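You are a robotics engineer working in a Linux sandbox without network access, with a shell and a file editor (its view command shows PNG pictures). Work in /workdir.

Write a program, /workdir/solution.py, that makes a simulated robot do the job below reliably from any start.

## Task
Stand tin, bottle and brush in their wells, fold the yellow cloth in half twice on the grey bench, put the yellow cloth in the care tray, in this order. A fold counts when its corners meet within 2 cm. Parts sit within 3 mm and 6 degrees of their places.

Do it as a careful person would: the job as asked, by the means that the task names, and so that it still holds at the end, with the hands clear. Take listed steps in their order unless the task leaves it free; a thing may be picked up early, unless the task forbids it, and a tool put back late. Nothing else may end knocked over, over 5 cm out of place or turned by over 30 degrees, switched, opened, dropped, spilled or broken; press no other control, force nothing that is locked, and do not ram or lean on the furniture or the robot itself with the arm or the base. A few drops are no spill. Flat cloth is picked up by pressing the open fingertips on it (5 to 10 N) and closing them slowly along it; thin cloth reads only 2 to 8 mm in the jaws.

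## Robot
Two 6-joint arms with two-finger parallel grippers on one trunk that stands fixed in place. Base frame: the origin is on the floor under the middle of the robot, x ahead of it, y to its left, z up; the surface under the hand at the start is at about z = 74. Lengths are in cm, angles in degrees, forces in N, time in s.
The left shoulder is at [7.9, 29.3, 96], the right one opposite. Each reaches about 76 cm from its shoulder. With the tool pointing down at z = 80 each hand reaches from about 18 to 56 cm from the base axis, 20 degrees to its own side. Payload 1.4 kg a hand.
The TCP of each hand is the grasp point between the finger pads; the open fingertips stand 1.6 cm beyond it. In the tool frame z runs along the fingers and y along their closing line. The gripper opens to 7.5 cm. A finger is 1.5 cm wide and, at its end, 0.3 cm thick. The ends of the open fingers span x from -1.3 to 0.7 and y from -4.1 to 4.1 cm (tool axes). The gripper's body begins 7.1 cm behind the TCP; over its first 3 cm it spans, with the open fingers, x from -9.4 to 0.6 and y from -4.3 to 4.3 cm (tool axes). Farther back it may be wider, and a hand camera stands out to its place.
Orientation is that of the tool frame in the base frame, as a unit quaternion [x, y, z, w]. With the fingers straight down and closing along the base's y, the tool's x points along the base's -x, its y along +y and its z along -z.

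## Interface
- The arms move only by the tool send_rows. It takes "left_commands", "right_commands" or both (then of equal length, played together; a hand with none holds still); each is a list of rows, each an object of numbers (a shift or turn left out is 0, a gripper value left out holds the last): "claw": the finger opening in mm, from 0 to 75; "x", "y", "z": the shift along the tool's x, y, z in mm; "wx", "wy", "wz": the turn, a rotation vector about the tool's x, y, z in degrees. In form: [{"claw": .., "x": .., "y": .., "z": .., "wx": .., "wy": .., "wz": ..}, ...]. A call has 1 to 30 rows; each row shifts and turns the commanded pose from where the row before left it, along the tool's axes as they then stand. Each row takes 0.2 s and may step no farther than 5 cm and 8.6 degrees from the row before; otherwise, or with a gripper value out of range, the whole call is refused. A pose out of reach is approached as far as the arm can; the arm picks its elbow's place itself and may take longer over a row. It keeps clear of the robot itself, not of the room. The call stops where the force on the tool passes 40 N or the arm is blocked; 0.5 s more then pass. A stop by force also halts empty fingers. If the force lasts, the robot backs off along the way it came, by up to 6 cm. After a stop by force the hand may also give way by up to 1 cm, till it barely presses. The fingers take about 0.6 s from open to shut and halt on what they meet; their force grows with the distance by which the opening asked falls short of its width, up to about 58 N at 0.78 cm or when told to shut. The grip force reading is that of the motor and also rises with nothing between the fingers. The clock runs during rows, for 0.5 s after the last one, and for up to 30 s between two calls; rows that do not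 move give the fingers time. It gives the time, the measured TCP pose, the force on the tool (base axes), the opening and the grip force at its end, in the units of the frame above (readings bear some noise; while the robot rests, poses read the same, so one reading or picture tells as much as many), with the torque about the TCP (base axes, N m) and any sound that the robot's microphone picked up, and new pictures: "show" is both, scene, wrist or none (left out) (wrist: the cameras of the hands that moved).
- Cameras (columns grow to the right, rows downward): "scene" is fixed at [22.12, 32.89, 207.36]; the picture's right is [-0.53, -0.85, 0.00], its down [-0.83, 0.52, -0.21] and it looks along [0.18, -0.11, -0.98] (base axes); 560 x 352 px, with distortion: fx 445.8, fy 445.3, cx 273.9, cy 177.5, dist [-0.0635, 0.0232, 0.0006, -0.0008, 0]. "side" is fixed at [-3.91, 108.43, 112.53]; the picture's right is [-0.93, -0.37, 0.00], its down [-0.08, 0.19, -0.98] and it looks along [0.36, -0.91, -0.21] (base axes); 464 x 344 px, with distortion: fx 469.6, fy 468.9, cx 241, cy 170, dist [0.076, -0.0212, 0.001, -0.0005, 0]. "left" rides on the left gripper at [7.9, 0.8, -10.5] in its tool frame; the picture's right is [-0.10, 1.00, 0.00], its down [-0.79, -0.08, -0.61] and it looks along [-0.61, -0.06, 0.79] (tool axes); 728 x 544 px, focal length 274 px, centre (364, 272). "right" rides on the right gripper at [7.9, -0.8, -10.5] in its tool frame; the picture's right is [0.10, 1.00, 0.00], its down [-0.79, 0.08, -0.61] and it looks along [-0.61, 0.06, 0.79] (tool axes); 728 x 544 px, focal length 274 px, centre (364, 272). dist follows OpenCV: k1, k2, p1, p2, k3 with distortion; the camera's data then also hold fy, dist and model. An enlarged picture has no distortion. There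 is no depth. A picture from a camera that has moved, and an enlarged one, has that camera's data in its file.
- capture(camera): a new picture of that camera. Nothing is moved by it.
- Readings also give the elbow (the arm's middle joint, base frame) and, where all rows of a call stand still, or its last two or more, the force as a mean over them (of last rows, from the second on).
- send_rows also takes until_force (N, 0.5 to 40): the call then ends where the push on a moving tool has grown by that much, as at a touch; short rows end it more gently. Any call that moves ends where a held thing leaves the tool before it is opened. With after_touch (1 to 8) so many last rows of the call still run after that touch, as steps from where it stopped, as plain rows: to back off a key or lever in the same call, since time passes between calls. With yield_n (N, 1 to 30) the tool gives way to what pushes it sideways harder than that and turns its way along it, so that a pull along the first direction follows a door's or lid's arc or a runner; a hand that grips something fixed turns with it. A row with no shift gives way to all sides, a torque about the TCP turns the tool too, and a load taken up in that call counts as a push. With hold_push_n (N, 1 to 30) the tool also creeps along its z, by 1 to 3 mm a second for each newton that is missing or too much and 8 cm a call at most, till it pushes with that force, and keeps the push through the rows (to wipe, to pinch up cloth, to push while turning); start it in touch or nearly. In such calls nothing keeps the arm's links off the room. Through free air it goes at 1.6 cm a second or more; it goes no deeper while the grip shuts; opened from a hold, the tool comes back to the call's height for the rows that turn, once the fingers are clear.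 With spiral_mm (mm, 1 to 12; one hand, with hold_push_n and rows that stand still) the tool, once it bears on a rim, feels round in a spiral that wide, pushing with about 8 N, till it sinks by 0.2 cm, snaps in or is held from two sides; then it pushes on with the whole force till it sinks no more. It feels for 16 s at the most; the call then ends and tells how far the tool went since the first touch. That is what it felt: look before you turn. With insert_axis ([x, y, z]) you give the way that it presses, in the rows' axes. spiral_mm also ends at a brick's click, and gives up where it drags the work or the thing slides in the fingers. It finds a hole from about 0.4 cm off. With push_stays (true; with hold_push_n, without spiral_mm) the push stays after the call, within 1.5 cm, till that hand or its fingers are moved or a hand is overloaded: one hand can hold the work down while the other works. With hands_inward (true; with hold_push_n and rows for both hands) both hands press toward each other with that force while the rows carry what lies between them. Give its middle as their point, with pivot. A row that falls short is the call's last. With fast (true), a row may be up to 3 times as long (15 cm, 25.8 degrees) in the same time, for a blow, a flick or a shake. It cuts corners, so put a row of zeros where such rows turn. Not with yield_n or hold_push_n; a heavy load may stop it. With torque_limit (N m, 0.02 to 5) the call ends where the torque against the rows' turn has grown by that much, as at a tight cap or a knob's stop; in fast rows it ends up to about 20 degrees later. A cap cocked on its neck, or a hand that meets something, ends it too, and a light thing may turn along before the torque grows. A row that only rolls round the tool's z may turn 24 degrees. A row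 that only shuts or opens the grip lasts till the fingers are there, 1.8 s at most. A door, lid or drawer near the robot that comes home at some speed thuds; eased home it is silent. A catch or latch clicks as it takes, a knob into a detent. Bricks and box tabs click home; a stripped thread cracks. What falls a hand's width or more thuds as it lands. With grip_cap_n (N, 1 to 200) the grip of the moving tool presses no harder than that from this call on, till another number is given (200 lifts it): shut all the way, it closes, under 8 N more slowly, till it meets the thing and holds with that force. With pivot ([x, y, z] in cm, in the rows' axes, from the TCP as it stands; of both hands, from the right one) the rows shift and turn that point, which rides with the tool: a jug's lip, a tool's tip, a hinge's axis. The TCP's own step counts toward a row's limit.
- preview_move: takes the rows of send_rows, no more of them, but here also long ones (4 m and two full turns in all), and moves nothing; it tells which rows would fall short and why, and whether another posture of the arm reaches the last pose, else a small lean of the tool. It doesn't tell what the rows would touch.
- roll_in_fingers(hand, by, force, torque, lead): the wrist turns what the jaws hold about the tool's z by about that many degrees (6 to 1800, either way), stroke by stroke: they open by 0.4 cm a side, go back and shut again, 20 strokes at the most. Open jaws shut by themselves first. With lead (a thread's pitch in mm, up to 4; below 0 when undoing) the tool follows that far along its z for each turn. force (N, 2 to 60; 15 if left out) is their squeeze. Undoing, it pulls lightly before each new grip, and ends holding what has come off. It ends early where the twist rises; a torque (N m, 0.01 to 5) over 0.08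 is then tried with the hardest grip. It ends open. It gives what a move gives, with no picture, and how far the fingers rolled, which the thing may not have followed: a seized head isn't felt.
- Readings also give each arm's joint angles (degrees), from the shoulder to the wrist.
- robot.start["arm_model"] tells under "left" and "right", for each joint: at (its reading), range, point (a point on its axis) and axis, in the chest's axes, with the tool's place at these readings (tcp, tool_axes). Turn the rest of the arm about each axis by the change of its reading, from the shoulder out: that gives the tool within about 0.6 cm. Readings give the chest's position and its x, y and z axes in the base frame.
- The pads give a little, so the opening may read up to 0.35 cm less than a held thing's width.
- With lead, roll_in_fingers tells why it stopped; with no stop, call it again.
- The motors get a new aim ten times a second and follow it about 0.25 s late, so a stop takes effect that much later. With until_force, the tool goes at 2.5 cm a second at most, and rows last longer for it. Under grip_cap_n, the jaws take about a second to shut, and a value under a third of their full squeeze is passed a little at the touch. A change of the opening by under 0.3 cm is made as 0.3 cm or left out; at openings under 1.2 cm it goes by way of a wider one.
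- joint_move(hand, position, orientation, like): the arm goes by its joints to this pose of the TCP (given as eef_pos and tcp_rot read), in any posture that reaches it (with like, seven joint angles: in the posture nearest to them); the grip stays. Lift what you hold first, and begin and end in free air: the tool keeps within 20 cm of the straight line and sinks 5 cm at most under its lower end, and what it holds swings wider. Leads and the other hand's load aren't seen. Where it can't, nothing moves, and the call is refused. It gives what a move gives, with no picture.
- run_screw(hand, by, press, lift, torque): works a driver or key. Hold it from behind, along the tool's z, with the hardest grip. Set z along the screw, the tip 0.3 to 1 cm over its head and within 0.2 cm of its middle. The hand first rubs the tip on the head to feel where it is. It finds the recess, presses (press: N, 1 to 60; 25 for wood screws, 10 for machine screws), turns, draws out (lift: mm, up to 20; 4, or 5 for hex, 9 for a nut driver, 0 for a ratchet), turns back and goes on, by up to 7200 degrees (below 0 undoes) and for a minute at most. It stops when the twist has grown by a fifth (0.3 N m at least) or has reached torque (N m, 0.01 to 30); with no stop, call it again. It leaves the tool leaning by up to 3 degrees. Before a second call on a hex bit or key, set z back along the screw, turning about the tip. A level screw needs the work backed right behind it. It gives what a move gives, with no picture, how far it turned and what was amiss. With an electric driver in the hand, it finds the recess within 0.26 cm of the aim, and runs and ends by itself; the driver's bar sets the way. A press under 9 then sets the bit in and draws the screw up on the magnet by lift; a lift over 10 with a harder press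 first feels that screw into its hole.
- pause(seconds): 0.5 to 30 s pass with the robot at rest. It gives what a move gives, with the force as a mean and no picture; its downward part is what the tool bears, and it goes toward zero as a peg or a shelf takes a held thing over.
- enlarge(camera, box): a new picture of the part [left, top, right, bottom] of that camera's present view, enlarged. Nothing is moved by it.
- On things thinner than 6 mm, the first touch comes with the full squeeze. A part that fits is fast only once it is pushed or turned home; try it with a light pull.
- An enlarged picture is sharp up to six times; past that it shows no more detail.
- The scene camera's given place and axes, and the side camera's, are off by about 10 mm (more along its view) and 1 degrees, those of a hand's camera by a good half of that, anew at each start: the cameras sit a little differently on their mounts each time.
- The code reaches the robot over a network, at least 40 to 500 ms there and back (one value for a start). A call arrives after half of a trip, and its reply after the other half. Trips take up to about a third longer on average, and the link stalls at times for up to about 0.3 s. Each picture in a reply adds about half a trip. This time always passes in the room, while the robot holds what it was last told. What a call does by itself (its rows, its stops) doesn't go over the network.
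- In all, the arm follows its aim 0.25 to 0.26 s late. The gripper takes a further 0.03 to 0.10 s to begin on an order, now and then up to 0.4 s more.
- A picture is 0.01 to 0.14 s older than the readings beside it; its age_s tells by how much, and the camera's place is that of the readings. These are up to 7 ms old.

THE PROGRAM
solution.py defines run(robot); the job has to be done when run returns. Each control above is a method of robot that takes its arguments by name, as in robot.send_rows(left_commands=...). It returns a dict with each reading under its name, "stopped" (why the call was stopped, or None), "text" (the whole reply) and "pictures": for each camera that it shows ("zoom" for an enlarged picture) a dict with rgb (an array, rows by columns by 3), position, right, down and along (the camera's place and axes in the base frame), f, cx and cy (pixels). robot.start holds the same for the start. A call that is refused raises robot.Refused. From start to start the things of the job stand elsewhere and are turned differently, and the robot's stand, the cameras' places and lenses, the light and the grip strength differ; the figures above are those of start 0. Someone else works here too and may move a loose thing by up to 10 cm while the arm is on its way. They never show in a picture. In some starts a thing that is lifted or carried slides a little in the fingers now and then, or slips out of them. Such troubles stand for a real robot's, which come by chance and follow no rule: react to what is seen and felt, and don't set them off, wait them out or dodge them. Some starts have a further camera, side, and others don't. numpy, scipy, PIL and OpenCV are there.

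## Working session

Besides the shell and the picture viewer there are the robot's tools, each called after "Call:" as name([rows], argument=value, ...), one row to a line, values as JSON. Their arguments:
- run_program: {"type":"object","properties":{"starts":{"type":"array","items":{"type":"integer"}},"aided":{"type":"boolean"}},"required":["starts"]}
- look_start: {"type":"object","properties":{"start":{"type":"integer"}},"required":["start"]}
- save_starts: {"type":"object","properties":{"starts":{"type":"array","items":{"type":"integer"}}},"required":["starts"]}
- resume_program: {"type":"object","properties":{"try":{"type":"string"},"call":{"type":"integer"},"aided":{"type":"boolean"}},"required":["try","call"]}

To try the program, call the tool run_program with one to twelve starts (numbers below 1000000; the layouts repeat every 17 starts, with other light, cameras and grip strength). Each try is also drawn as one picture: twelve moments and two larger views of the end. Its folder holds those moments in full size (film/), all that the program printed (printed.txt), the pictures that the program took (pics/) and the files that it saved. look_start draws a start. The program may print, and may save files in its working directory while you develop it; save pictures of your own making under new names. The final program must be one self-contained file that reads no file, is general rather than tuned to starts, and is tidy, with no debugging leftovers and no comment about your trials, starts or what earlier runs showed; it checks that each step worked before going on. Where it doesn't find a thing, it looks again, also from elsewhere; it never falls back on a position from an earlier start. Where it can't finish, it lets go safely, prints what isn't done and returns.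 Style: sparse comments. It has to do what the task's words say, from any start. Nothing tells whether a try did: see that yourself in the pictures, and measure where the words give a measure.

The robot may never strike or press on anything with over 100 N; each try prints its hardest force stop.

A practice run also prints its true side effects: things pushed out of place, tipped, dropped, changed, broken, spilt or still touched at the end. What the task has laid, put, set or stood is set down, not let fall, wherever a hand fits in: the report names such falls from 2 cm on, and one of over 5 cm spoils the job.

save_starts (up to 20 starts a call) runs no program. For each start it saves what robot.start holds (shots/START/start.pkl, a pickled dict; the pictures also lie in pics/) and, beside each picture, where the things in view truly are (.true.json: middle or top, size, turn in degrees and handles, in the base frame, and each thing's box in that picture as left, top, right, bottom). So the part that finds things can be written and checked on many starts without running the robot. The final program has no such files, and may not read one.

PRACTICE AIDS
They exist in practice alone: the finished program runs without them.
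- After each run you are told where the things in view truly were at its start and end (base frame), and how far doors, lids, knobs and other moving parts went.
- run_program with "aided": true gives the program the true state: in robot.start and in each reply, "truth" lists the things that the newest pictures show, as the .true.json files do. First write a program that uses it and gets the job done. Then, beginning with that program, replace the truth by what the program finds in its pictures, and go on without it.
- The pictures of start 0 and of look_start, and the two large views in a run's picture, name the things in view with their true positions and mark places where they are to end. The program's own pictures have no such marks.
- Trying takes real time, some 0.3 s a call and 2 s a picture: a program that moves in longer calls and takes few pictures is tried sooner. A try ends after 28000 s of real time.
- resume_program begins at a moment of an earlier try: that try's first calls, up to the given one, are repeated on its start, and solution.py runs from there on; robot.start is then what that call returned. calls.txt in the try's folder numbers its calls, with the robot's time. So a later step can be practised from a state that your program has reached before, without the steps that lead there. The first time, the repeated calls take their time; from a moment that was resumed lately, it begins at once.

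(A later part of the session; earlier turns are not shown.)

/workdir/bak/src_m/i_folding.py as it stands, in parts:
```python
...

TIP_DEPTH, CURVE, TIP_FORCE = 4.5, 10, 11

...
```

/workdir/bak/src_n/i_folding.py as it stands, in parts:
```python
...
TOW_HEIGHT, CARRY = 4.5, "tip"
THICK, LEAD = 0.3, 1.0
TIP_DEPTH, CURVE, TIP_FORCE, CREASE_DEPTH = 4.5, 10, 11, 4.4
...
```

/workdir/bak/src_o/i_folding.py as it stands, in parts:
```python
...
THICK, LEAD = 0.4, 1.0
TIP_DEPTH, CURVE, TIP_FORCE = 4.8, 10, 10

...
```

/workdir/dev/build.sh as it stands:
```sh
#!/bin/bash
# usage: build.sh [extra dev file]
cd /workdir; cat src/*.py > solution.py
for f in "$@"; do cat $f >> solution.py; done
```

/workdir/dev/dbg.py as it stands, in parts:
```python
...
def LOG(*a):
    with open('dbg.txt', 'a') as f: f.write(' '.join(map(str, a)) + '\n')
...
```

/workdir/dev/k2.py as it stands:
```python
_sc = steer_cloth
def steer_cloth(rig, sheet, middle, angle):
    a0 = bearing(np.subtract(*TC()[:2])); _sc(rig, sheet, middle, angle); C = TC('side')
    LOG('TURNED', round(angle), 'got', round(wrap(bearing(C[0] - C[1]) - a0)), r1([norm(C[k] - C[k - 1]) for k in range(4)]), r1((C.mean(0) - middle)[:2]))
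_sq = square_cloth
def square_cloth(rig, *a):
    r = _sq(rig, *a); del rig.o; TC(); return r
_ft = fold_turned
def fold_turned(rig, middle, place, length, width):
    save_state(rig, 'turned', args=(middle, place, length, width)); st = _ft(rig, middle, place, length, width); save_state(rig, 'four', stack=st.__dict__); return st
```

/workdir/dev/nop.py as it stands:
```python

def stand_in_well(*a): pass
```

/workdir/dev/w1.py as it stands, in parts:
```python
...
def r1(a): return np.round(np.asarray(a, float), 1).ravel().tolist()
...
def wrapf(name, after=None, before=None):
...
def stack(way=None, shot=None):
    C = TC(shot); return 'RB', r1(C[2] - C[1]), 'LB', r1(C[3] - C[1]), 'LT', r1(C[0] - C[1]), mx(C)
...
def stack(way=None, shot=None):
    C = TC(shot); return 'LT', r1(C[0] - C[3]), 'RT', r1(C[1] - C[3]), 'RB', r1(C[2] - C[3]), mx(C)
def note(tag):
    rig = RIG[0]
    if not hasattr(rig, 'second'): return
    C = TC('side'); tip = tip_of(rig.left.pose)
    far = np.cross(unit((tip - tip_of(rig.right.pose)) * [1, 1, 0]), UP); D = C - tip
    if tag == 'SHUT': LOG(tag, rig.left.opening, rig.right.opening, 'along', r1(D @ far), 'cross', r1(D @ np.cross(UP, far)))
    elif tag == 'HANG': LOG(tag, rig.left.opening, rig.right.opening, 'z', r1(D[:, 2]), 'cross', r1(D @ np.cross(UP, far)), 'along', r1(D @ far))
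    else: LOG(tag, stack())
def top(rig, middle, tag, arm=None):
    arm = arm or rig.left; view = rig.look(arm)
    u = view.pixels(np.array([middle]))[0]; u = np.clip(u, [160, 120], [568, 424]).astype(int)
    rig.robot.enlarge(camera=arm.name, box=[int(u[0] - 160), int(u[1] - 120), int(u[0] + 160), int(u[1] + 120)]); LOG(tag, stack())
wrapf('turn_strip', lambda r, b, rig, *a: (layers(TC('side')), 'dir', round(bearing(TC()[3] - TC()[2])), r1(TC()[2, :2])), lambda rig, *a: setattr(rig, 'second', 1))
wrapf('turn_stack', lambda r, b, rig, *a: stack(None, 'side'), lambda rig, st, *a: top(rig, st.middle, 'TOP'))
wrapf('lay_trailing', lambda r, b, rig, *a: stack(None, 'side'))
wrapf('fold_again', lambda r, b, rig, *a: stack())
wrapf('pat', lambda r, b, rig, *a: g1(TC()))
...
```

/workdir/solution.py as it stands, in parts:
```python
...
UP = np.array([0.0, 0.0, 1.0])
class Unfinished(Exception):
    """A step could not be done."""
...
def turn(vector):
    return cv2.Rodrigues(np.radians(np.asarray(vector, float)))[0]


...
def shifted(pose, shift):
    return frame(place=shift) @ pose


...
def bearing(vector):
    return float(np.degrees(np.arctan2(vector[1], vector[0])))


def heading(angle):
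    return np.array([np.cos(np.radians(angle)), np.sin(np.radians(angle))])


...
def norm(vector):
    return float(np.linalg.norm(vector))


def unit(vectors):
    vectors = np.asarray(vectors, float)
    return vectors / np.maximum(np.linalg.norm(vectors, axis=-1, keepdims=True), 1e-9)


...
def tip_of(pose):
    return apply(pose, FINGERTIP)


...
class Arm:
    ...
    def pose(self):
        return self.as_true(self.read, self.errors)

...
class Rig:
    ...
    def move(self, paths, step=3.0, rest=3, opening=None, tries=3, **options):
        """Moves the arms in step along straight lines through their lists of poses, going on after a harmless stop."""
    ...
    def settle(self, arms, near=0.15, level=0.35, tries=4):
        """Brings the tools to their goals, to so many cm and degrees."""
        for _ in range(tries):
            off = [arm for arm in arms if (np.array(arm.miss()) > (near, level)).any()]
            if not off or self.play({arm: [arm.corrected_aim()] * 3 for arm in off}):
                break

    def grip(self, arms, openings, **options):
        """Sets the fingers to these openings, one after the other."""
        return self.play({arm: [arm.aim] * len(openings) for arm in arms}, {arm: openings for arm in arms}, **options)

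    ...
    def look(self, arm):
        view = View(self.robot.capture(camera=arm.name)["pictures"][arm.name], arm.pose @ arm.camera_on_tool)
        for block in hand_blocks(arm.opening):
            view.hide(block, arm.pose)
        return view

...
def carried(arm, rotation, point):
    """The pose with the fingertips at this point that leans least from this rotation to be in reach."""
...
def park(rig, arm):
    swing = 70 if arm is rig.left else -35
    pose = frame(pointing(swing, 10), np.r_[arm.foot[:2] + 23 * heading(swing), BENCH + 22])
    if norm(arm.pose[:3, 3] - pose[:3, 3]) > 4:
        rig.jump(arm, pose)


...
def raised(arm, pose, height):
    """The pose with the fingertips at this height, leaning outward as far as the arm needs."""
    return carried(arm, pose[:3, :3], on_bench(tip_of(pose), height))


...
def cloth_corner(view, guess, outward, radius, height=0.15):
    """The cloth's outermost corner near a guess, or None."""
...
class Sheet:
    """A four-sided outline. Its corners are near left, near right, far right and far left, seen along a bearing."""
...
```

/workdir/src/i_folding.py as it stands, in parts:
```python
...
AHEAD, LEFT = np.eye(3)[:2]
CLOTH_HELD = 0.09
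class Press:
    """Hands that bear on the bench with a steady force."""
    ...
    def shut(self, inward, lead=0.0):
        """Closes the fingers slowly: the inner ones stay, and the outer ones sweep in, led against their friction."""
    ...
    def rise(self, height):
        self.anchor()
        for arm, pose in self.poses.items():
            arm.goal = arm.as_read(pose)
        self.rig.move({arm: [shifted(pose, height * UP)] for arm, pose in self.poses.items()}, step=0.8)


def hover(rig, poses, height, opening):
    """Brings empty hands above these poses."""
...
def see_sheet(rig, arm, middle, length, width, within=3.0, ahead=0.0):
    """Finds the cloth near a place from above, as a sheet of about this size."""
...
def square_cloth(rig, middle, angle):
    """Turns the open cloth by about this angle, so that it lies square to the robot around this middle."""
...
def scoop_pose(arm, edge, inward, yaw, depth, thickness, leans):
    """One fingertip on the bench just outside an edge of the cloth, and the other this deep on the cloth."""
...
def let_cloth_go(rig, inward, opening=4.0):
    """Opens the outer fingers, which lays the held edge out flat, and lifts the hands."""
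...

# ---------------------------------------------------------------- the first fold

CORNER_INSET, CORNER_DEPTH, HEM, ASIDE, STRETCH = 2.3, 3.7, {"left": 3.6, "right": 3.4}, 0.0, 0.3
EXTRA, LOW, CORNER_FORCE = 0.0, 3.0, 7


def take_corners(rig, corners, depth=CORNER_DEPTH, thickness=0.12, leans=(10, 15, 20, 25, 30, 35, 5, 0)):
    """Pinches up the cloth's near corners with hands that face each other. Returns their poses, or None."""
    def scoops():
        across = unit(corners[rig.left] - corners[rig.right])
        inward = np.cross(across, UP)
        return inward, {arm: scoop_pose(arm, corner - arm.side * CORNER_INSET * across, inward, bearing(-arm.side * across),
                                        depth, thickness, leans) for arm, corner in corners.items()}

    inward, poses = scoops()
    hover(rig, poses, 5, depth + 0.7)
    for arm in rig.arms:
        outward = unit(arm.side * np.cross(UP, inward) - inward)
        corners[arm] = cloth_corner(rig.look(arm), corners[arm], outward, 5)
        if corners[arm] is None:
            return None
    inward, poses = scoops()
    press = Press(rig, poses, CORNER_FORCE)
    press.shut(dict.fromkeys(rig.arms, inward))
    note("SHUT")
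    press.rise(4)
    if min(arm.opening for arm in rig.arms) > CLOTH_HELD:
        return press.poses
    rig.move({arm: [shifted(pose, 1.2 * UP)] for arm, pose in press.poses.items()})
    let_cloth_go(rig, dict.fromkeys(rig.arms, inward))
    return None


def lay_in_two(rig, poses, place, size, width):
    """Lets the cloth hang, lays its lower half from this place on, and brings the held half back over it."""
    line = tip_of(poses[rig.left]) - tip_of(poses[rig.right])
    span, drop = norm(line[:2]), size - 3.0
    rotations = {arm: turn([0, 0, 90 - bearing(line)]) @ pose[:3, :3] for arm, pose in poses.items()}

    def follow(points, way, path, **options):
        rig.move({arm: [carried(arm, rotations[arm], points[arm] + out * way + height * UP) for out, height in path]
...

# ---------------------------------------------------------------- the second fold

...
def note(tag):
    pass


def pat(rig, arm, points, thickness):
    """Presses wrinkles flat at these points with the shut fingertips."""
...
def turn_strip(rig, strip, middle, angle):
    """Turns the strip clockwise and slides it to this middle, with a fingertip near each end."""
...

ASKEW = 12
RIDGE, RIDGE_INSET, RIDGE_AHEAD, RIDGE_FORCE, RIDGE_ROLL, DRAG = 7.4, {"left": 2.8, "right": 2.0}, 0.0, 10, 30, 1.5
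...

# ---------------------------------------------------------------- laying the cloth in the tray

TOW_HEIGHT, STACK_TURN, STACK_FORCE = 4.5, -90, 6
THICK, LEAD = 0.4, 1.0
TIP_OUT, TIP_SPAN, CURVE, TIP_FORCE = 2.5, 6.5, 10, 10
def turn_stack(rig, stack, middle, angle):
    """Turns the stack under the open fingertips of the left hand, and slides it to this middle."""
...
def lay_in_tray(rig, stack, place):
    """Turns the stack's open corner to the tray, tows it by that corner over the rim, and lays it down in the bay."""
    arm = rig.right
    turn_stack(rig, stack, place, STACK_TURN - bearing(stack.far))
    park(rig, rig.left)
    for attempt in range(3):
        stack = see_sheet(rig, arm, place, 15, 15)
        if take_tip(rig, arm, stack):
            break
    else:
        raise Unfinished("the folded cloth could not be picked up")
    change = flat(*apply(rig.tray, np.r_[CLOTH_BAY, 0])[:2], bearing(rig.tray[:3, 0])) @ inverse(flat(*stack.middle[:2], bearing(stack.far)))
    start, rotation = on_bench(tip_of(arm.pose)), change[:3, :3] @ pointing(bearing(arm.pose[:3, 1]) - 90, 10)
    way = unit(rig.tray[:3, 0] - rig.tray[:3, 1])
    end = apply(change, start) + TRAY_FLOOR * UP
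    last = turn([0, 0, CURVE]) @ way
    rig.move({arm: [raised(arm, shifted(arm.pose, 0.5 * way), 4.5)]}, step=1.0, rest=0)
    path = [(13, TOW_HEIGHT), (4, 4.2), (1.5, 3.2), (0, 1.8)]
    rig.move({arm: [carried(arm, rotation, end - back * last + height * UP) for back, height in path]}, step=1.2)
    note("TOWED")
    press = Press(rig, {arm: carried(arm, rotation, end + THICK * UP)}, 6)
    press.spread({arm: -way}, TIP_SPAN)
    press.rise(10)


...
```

View /workdir/t.png

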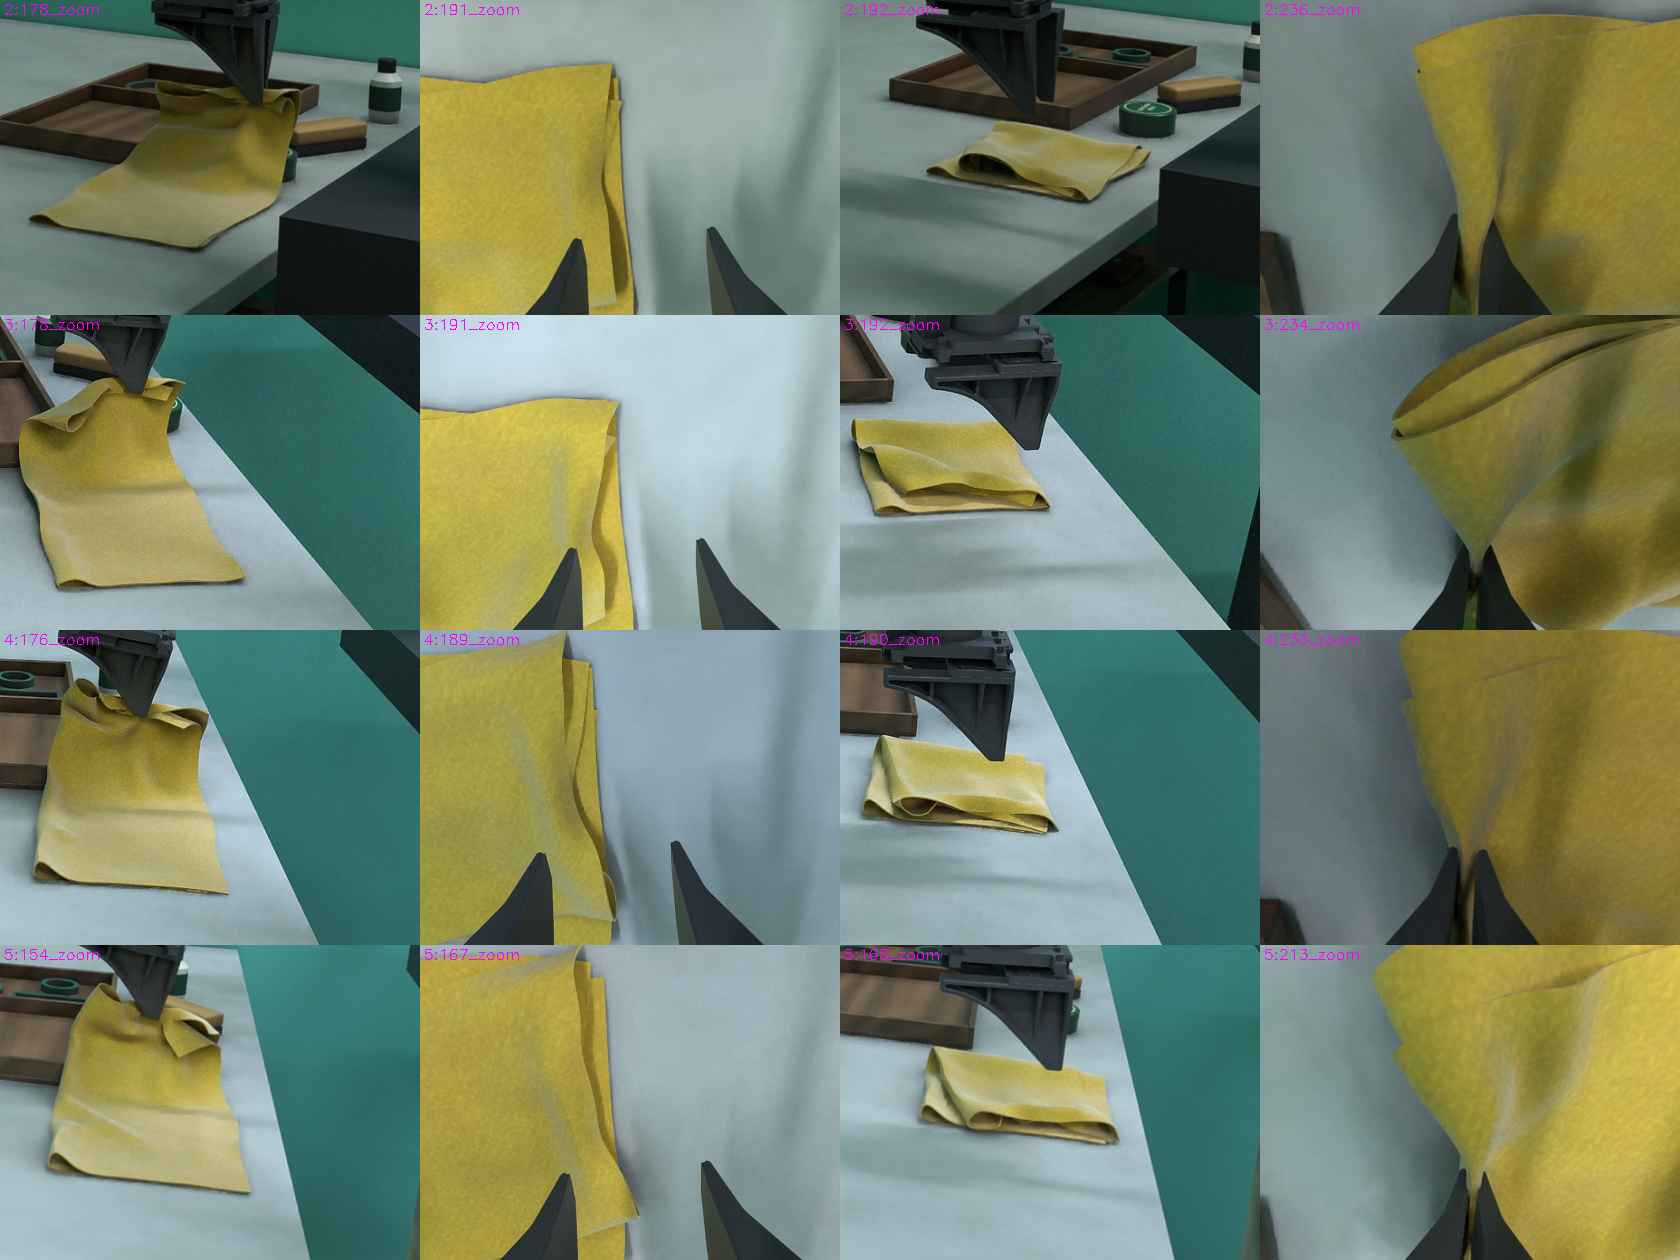

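```bash
cd /workdir; cp -r src bak/src_p; python3 - <<'E'
import re
s=open('src/i_folding.py').read(); o=open('bak/src_o/i_folding.py').read()
a=s.index('# ---------------------------------------------------------------- the first fold'); b=s.index('# ---------------------------------------------------------------- the second fold')
first='''# ---------------------------------------------------------------- the first fold

CORNER_INSET, CORNER_DEPTH, HEM, ASIDE, STRETCH = 2.3, 3.7, {"left": 3.6, "right": 3.4}, 0.0, 0.3
LOW, FIRST_TURN = 3.0, 90


def take_corners(rig, corners, depth, thickness, force, leans):
    """Pinches up the cloth's near corners with hands that face each other. Returns their poses, or None."""
    def scoops():
        across = unit(corners[rig.left] - corners[rig.right])
        inward = np.cross(across, UP)
        return inward, {arm: scoop_pose(arm, corner - arm.side * CORNER_INSET * across, inward, bearing(-arm.side * across),
                                        depth, thickness, leans) for arm, corner in corners.items()}

    inward, poses = scoops()
    hover(rig, poses, 5, depth + 0.7)
    for arm in rig.arms:
        outward = unit(arm.side * np.cross(UP, inward) - inward)
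        corners[arm] = cloth_corner(rig.look(arm), corners[arm], outward, 5)
        if corners[arm] is None:
            return None
    inward, poses = scoops()
    press = Press(rig, poses, force)
    press.shut(dict.fromkeys(rig.arms, inward))
    note("SHUT")
    press.rise(4)
    if min(arm.opening for arm in rig.arms) > CLOTH_HELD:
        return press.poses
    rig.move({arm: [shifted(pose, 1.2 * UP)] for arm, pose in press.poses.items()})
    let_cloth_go(rig, dict.fromkeys(rig.arms, inward))
    return None


def lay_in_two(rig, poses, place, size, width, depth, hems, aside):
    """Lets the cloth hang, lays its lower half from this place on, and brings the held half back over it."""
    line = tip_of(poses[rig.left]) - tip_of(poses[rig.right])
    span, drop = norm(line[:2]), size - depth + 0.7
    rotations = {arm: turn([0, 0, 90 - bearing(line)]) @ pose[:3, :3] for arm, pose in poses.items()}

    def follow(points, way, path, **options):
        rig.move({arm: [carried(arm, rotations[arm], points[arm] + out * way + height * UP) for out, height in path]
                  for arm in rig.arms}, **options)

    points = {arm: place + arm.side * span / 2 * LEFT for arm in rig.arms}
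    rig.move({arm: [raised(arm, shifted(pose, 5 * AHEAD), 15)] for arm, pose in poses.items()}, step=1.5, rest=0)
    follow(points, AHEAD, [(6, 26), (0, drop + 2.5)], step=1.5, rest=6)
    note("HANG")
    follow(points, AHEAD, [(2, drop - 0.2), (6.5, drop - 3), (17.5, drop - 13.5)], step=1.2, rest=0)
    corners = {arm: place + arm.side * width / 2 * LEFT for arm in rig.arms}
    way, seen = AHEAD, set()
    for stop, radius in (((10, 10.5), 7), ((5, 6.8), 3)):
        follow(points, way, [stop], step=1.0)
        note("STOP")
        for arm in rig.arms:
            corner = cloth_corner(rig.look(arm), corners[arm], unit(arm.side * LEFT - AHEAD), radius if arm in seen else 7)
            if corner is not None:
                corners[arm] = corner
                seen.add(arm)
        across, middle = unit(corners[rig.left] - corners[rig.right]), sum(corners.values()) / 2
        way = np.cross(across, UP)
        if width < 20:
            middle = corners[rig.left] - (CORNER_INSET + span / 2) * across
        points = {arm: middle + (arm.side * (span + STRETCH) / 2 + aside) * across + hems[arm.name] * way for arm in rig.arms}
    if len(seen) < 2 - (width < 20) or min(arm.opening for arm in rig.arms) < CLOTH_HELD:
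        follow(points, AHEAD, [(15, 11), (drop - 5, 4), (drop - 2.5, 1.8)], step=1.2)
        let_cloth_go(rig, dict.fromkeys(rig.arms, -AHEAD))
        return None
    follow(points, way, [(2.5, max(4.3, LOW + 1.7)), (0.5, LOW + 0.6), (0, LOW)], step=1.0)
    rig.settle(rig.arms, 0.15, 1.0, 2)
    note("LAID")
    let_cloth_go(rig, dict.fromkeys(rig.arms, way), depth + 0.3)
    return middle + size / 4 * way


def fold_once(rig, place):
    """Folds the open cloth so that its edges meet at this place. Returns the strip."""
    for attempt in range(4):
        sheet = square_cloth(rig, place + 15 * AHEAD, 0 if attempt else FIRST_TURN)
        size = max(sheet.length, sheet.width)
        poses = take_corners(rig, dict(zip(rig.arms, sheet.corners)), CORNER_DEPTH, 0.12, 7, (10, 15, 20, 25, 30, 35, 5, 0))
        middle = None if poses is None else lay_in_two(rig, poses, place, size, size, CORNER_DEPTH, HEM, ASIDE)
        if middle is not None:
            park(rig, rig.right)
            return see_sheet(rig, rig.left, middle, size, size / 2)
    raise Unfinished("the cloth could not be folded once")


'''
c=s.index('ASKEW = 12')
second='''ASKEW, METHOD = 12, "direct"
END_DEPTH, END_FORCE, END_HEM, END_ROLL, END_LOW, WIPE = 4.4, 11, -1.0, 20, 2.0, 1.1


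def fold_over(rig, poses, strip, crease):
    """Draws the strip back by its held end till its middle is this far ahead, and lays that end on the other."""
    way, across, hem = strip.far, -strip.right, END_DEPTH + END_HEM
    span = norm((tip_of(poses[rig.left]) - tip_of(poses[rig.right]))[:2])
    corner = strip.corners[3] - max(strip.middle[0] - crease, 0) / way[0] * way

    def follow(path, **options):
        rig.move({arm: [carried(arm, turn(share * END_ROLL * across) @ poses[arm][:3, :3],
                                corner - (CORNER_INSET + (arm is rig.right) * span) * across - short * way + height * UP)
                        for short, height, share in path] for arm in rig.arms}, **options)

    follow([(strip.width - END_DEPTH - 5, 6.5, 0), (17, 7.5, 0.3)], step=1.2, rest=0)
    for stop, radius in (((12, 7.5, 0.7), 6), ((hem + 3.5, 5.5, 1), 3)):
        follow([stop], step=1.0)
        note("STOP")
        seen = cloth_corner(rig.look(rig.left), corner, unit(across + way), radius)
        corner = corner if seen is None else seen
    follow([(hem + 1.2, END_LOW + 1.0, 1), (hem, END_LOW, 1)], step=1.0)
    rig.settle(rig.arms, 0.15, 1.0, 2)
    note("LAID")
    rig.grip(rig.arms, [1.3, 1.8, 1.8])
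    follow([(hem - 1.3, END_LOW, 0)], step=1.0, opening=3.5, rest=4)
    note("OPENED")
    follow([(0, WIPE, 0), (-1.5, WIPE, 0), (-3, 7, 0)], step=0.7)
    return corner - 7.5 * (way + across)


def fold_again(rig, strip, place):
    """Turns the strip to point ahead, and folds it so that its crease lies at this place. Returns the stack."""
    length, width = strip.length, strip.width
    pat(rig, rig.left, [corner + 2.3 * strip.far + 2 * side * strip.right for corner, side in zip(strip.corners[1::-1], (-1, 1))], 0.25)
    middle = place + 16.5 * np.r_[heading(ASKEW), 0]
    turn_strip(rig, strip, middle, ASKEW - 90 - bearing(strip.far))
    return fold_turned(rig, middle, place, length, width)


def fold_turned(rig, middle, place, length, width):
    for attempt in range(4):
        park(rig, rig.right)
        strip = Sheet(see_sheet(rig, rig.left, middle, length, width, ahead=ASKEW - 90).outline, ASKEW)
        poses = take_corners(rig, dict(zip(rig.arms, strip.corners)), END_DEPTH, 0.25, END_FORCE, (30, 35))
        if poses is not None:
            if METHOD == "direct":
                laid = fold_over(rig, poses, strip, place[0])
            else:
                laid = lay_in_two(rig, poses, place + [2, 4, 0], length, width, END_DEPTH, dict.fromkeys(HEM, END_DEPTH - 0.4), 0)
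            if laid is not None:
                park(rig, rig.right)
                return see_sheet(rig, rig.left, laid, width, length / 2, ahead=ASKEW)
    raise Unfinished("the cloth could not be folded a second time")


'''
carry=o[o.index('# ---------------------------------------------------------------- laying the cloth in the tray'):]
carry=carry.replace('''    turn_stack(rig, stack, place, STACK_TURN - bearing(stack.far))
''','''    if METHOD == "direct":
        turn_stack(rig, stack, place, 90 - bearing(stack.far))
    else:
        place = stack.middle
''').replace('TIP_DEPTH, CURVE, TIP_FORCE = 4.8, 10, 10','TIP_DEPTH, CURVE, TIP_FORCE = 4.5, 10, 11').replace('THICK, LEAD = 0.4, 1.0','THICK, LEAD = 0.3, 1.0')
open('src/i_folding.py','w').write(s[:a]+first+s[b:c]+second+carry)
w=open('dev/w1.py').read()
w=w.replace("wrapf('lay_trailing', lambda r, b, rig, *a: stack(None, 'side'))","wrapf('fold_over', lambda r, b, rig, *a: stack(None, 'side'))")
w=w.replace("""    if tag == 'SHUT': LOG(tag, rig.left.opening, rig.right.opening, 'along', r1(D @ far), 'cross', r1(D @ np.cross(UP, far)))
    elif tag == 'HANG': LOG(tag, rig.left.opening, rig.right.opening, 'z', r1(D[:, 2]), 'cross', r1(D @ np.cross(UP, far)), 'along', r1(D @ far))
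""","""    M = np.array([far, np.cross(UP, far), UP])
    if tag in ('SHUT', 'HANG'): LOG(tag, rig.left.opening, rig.right.opening, 'T', r1(M @ D[1]), 'B', r1(M @ D[2]), 'low T-B', r1(M @ (C[0] - C[3])))
""")
w=w.replace("wrapf('fold_again', lambda r, b, rig, *a: stack())","wrapf('fold_again', lambda r, b, rig, *a: (top(rig, r.middle, 'TOP'), stack(), round(bearing(r.far)), r1([r.length, r.width])))")
w=w.replace(", lambda rig, st, *a: top(rig, st.middle, 'TOP'))",")")
open('dev/w1.py','w').write(w)
E
cat > dev/k3.py <<'E'
def VARY(k):
    i = [0, 1, 2, 3, 4, 5, 6, 7, 9, 12, 14, 16].index(k)
    return dict(METHOD=("direct", "hang")[i % 2], ASIDE=(0.4, 0.0)[i % 2], FIRST_TURN=(0, 90)[i // 2 % 2], END_DEPTH=(3.7, 4.4, 5.0)[i // 4])
E
dev/build.sh dev/dbg.py dev/w1.py dev/nop.py dev/k2.py dev/k3.py; python3 -m pyflakes solution.py | grep -v redefin | head
```

```text
python3.13: No module named pyflakes
```

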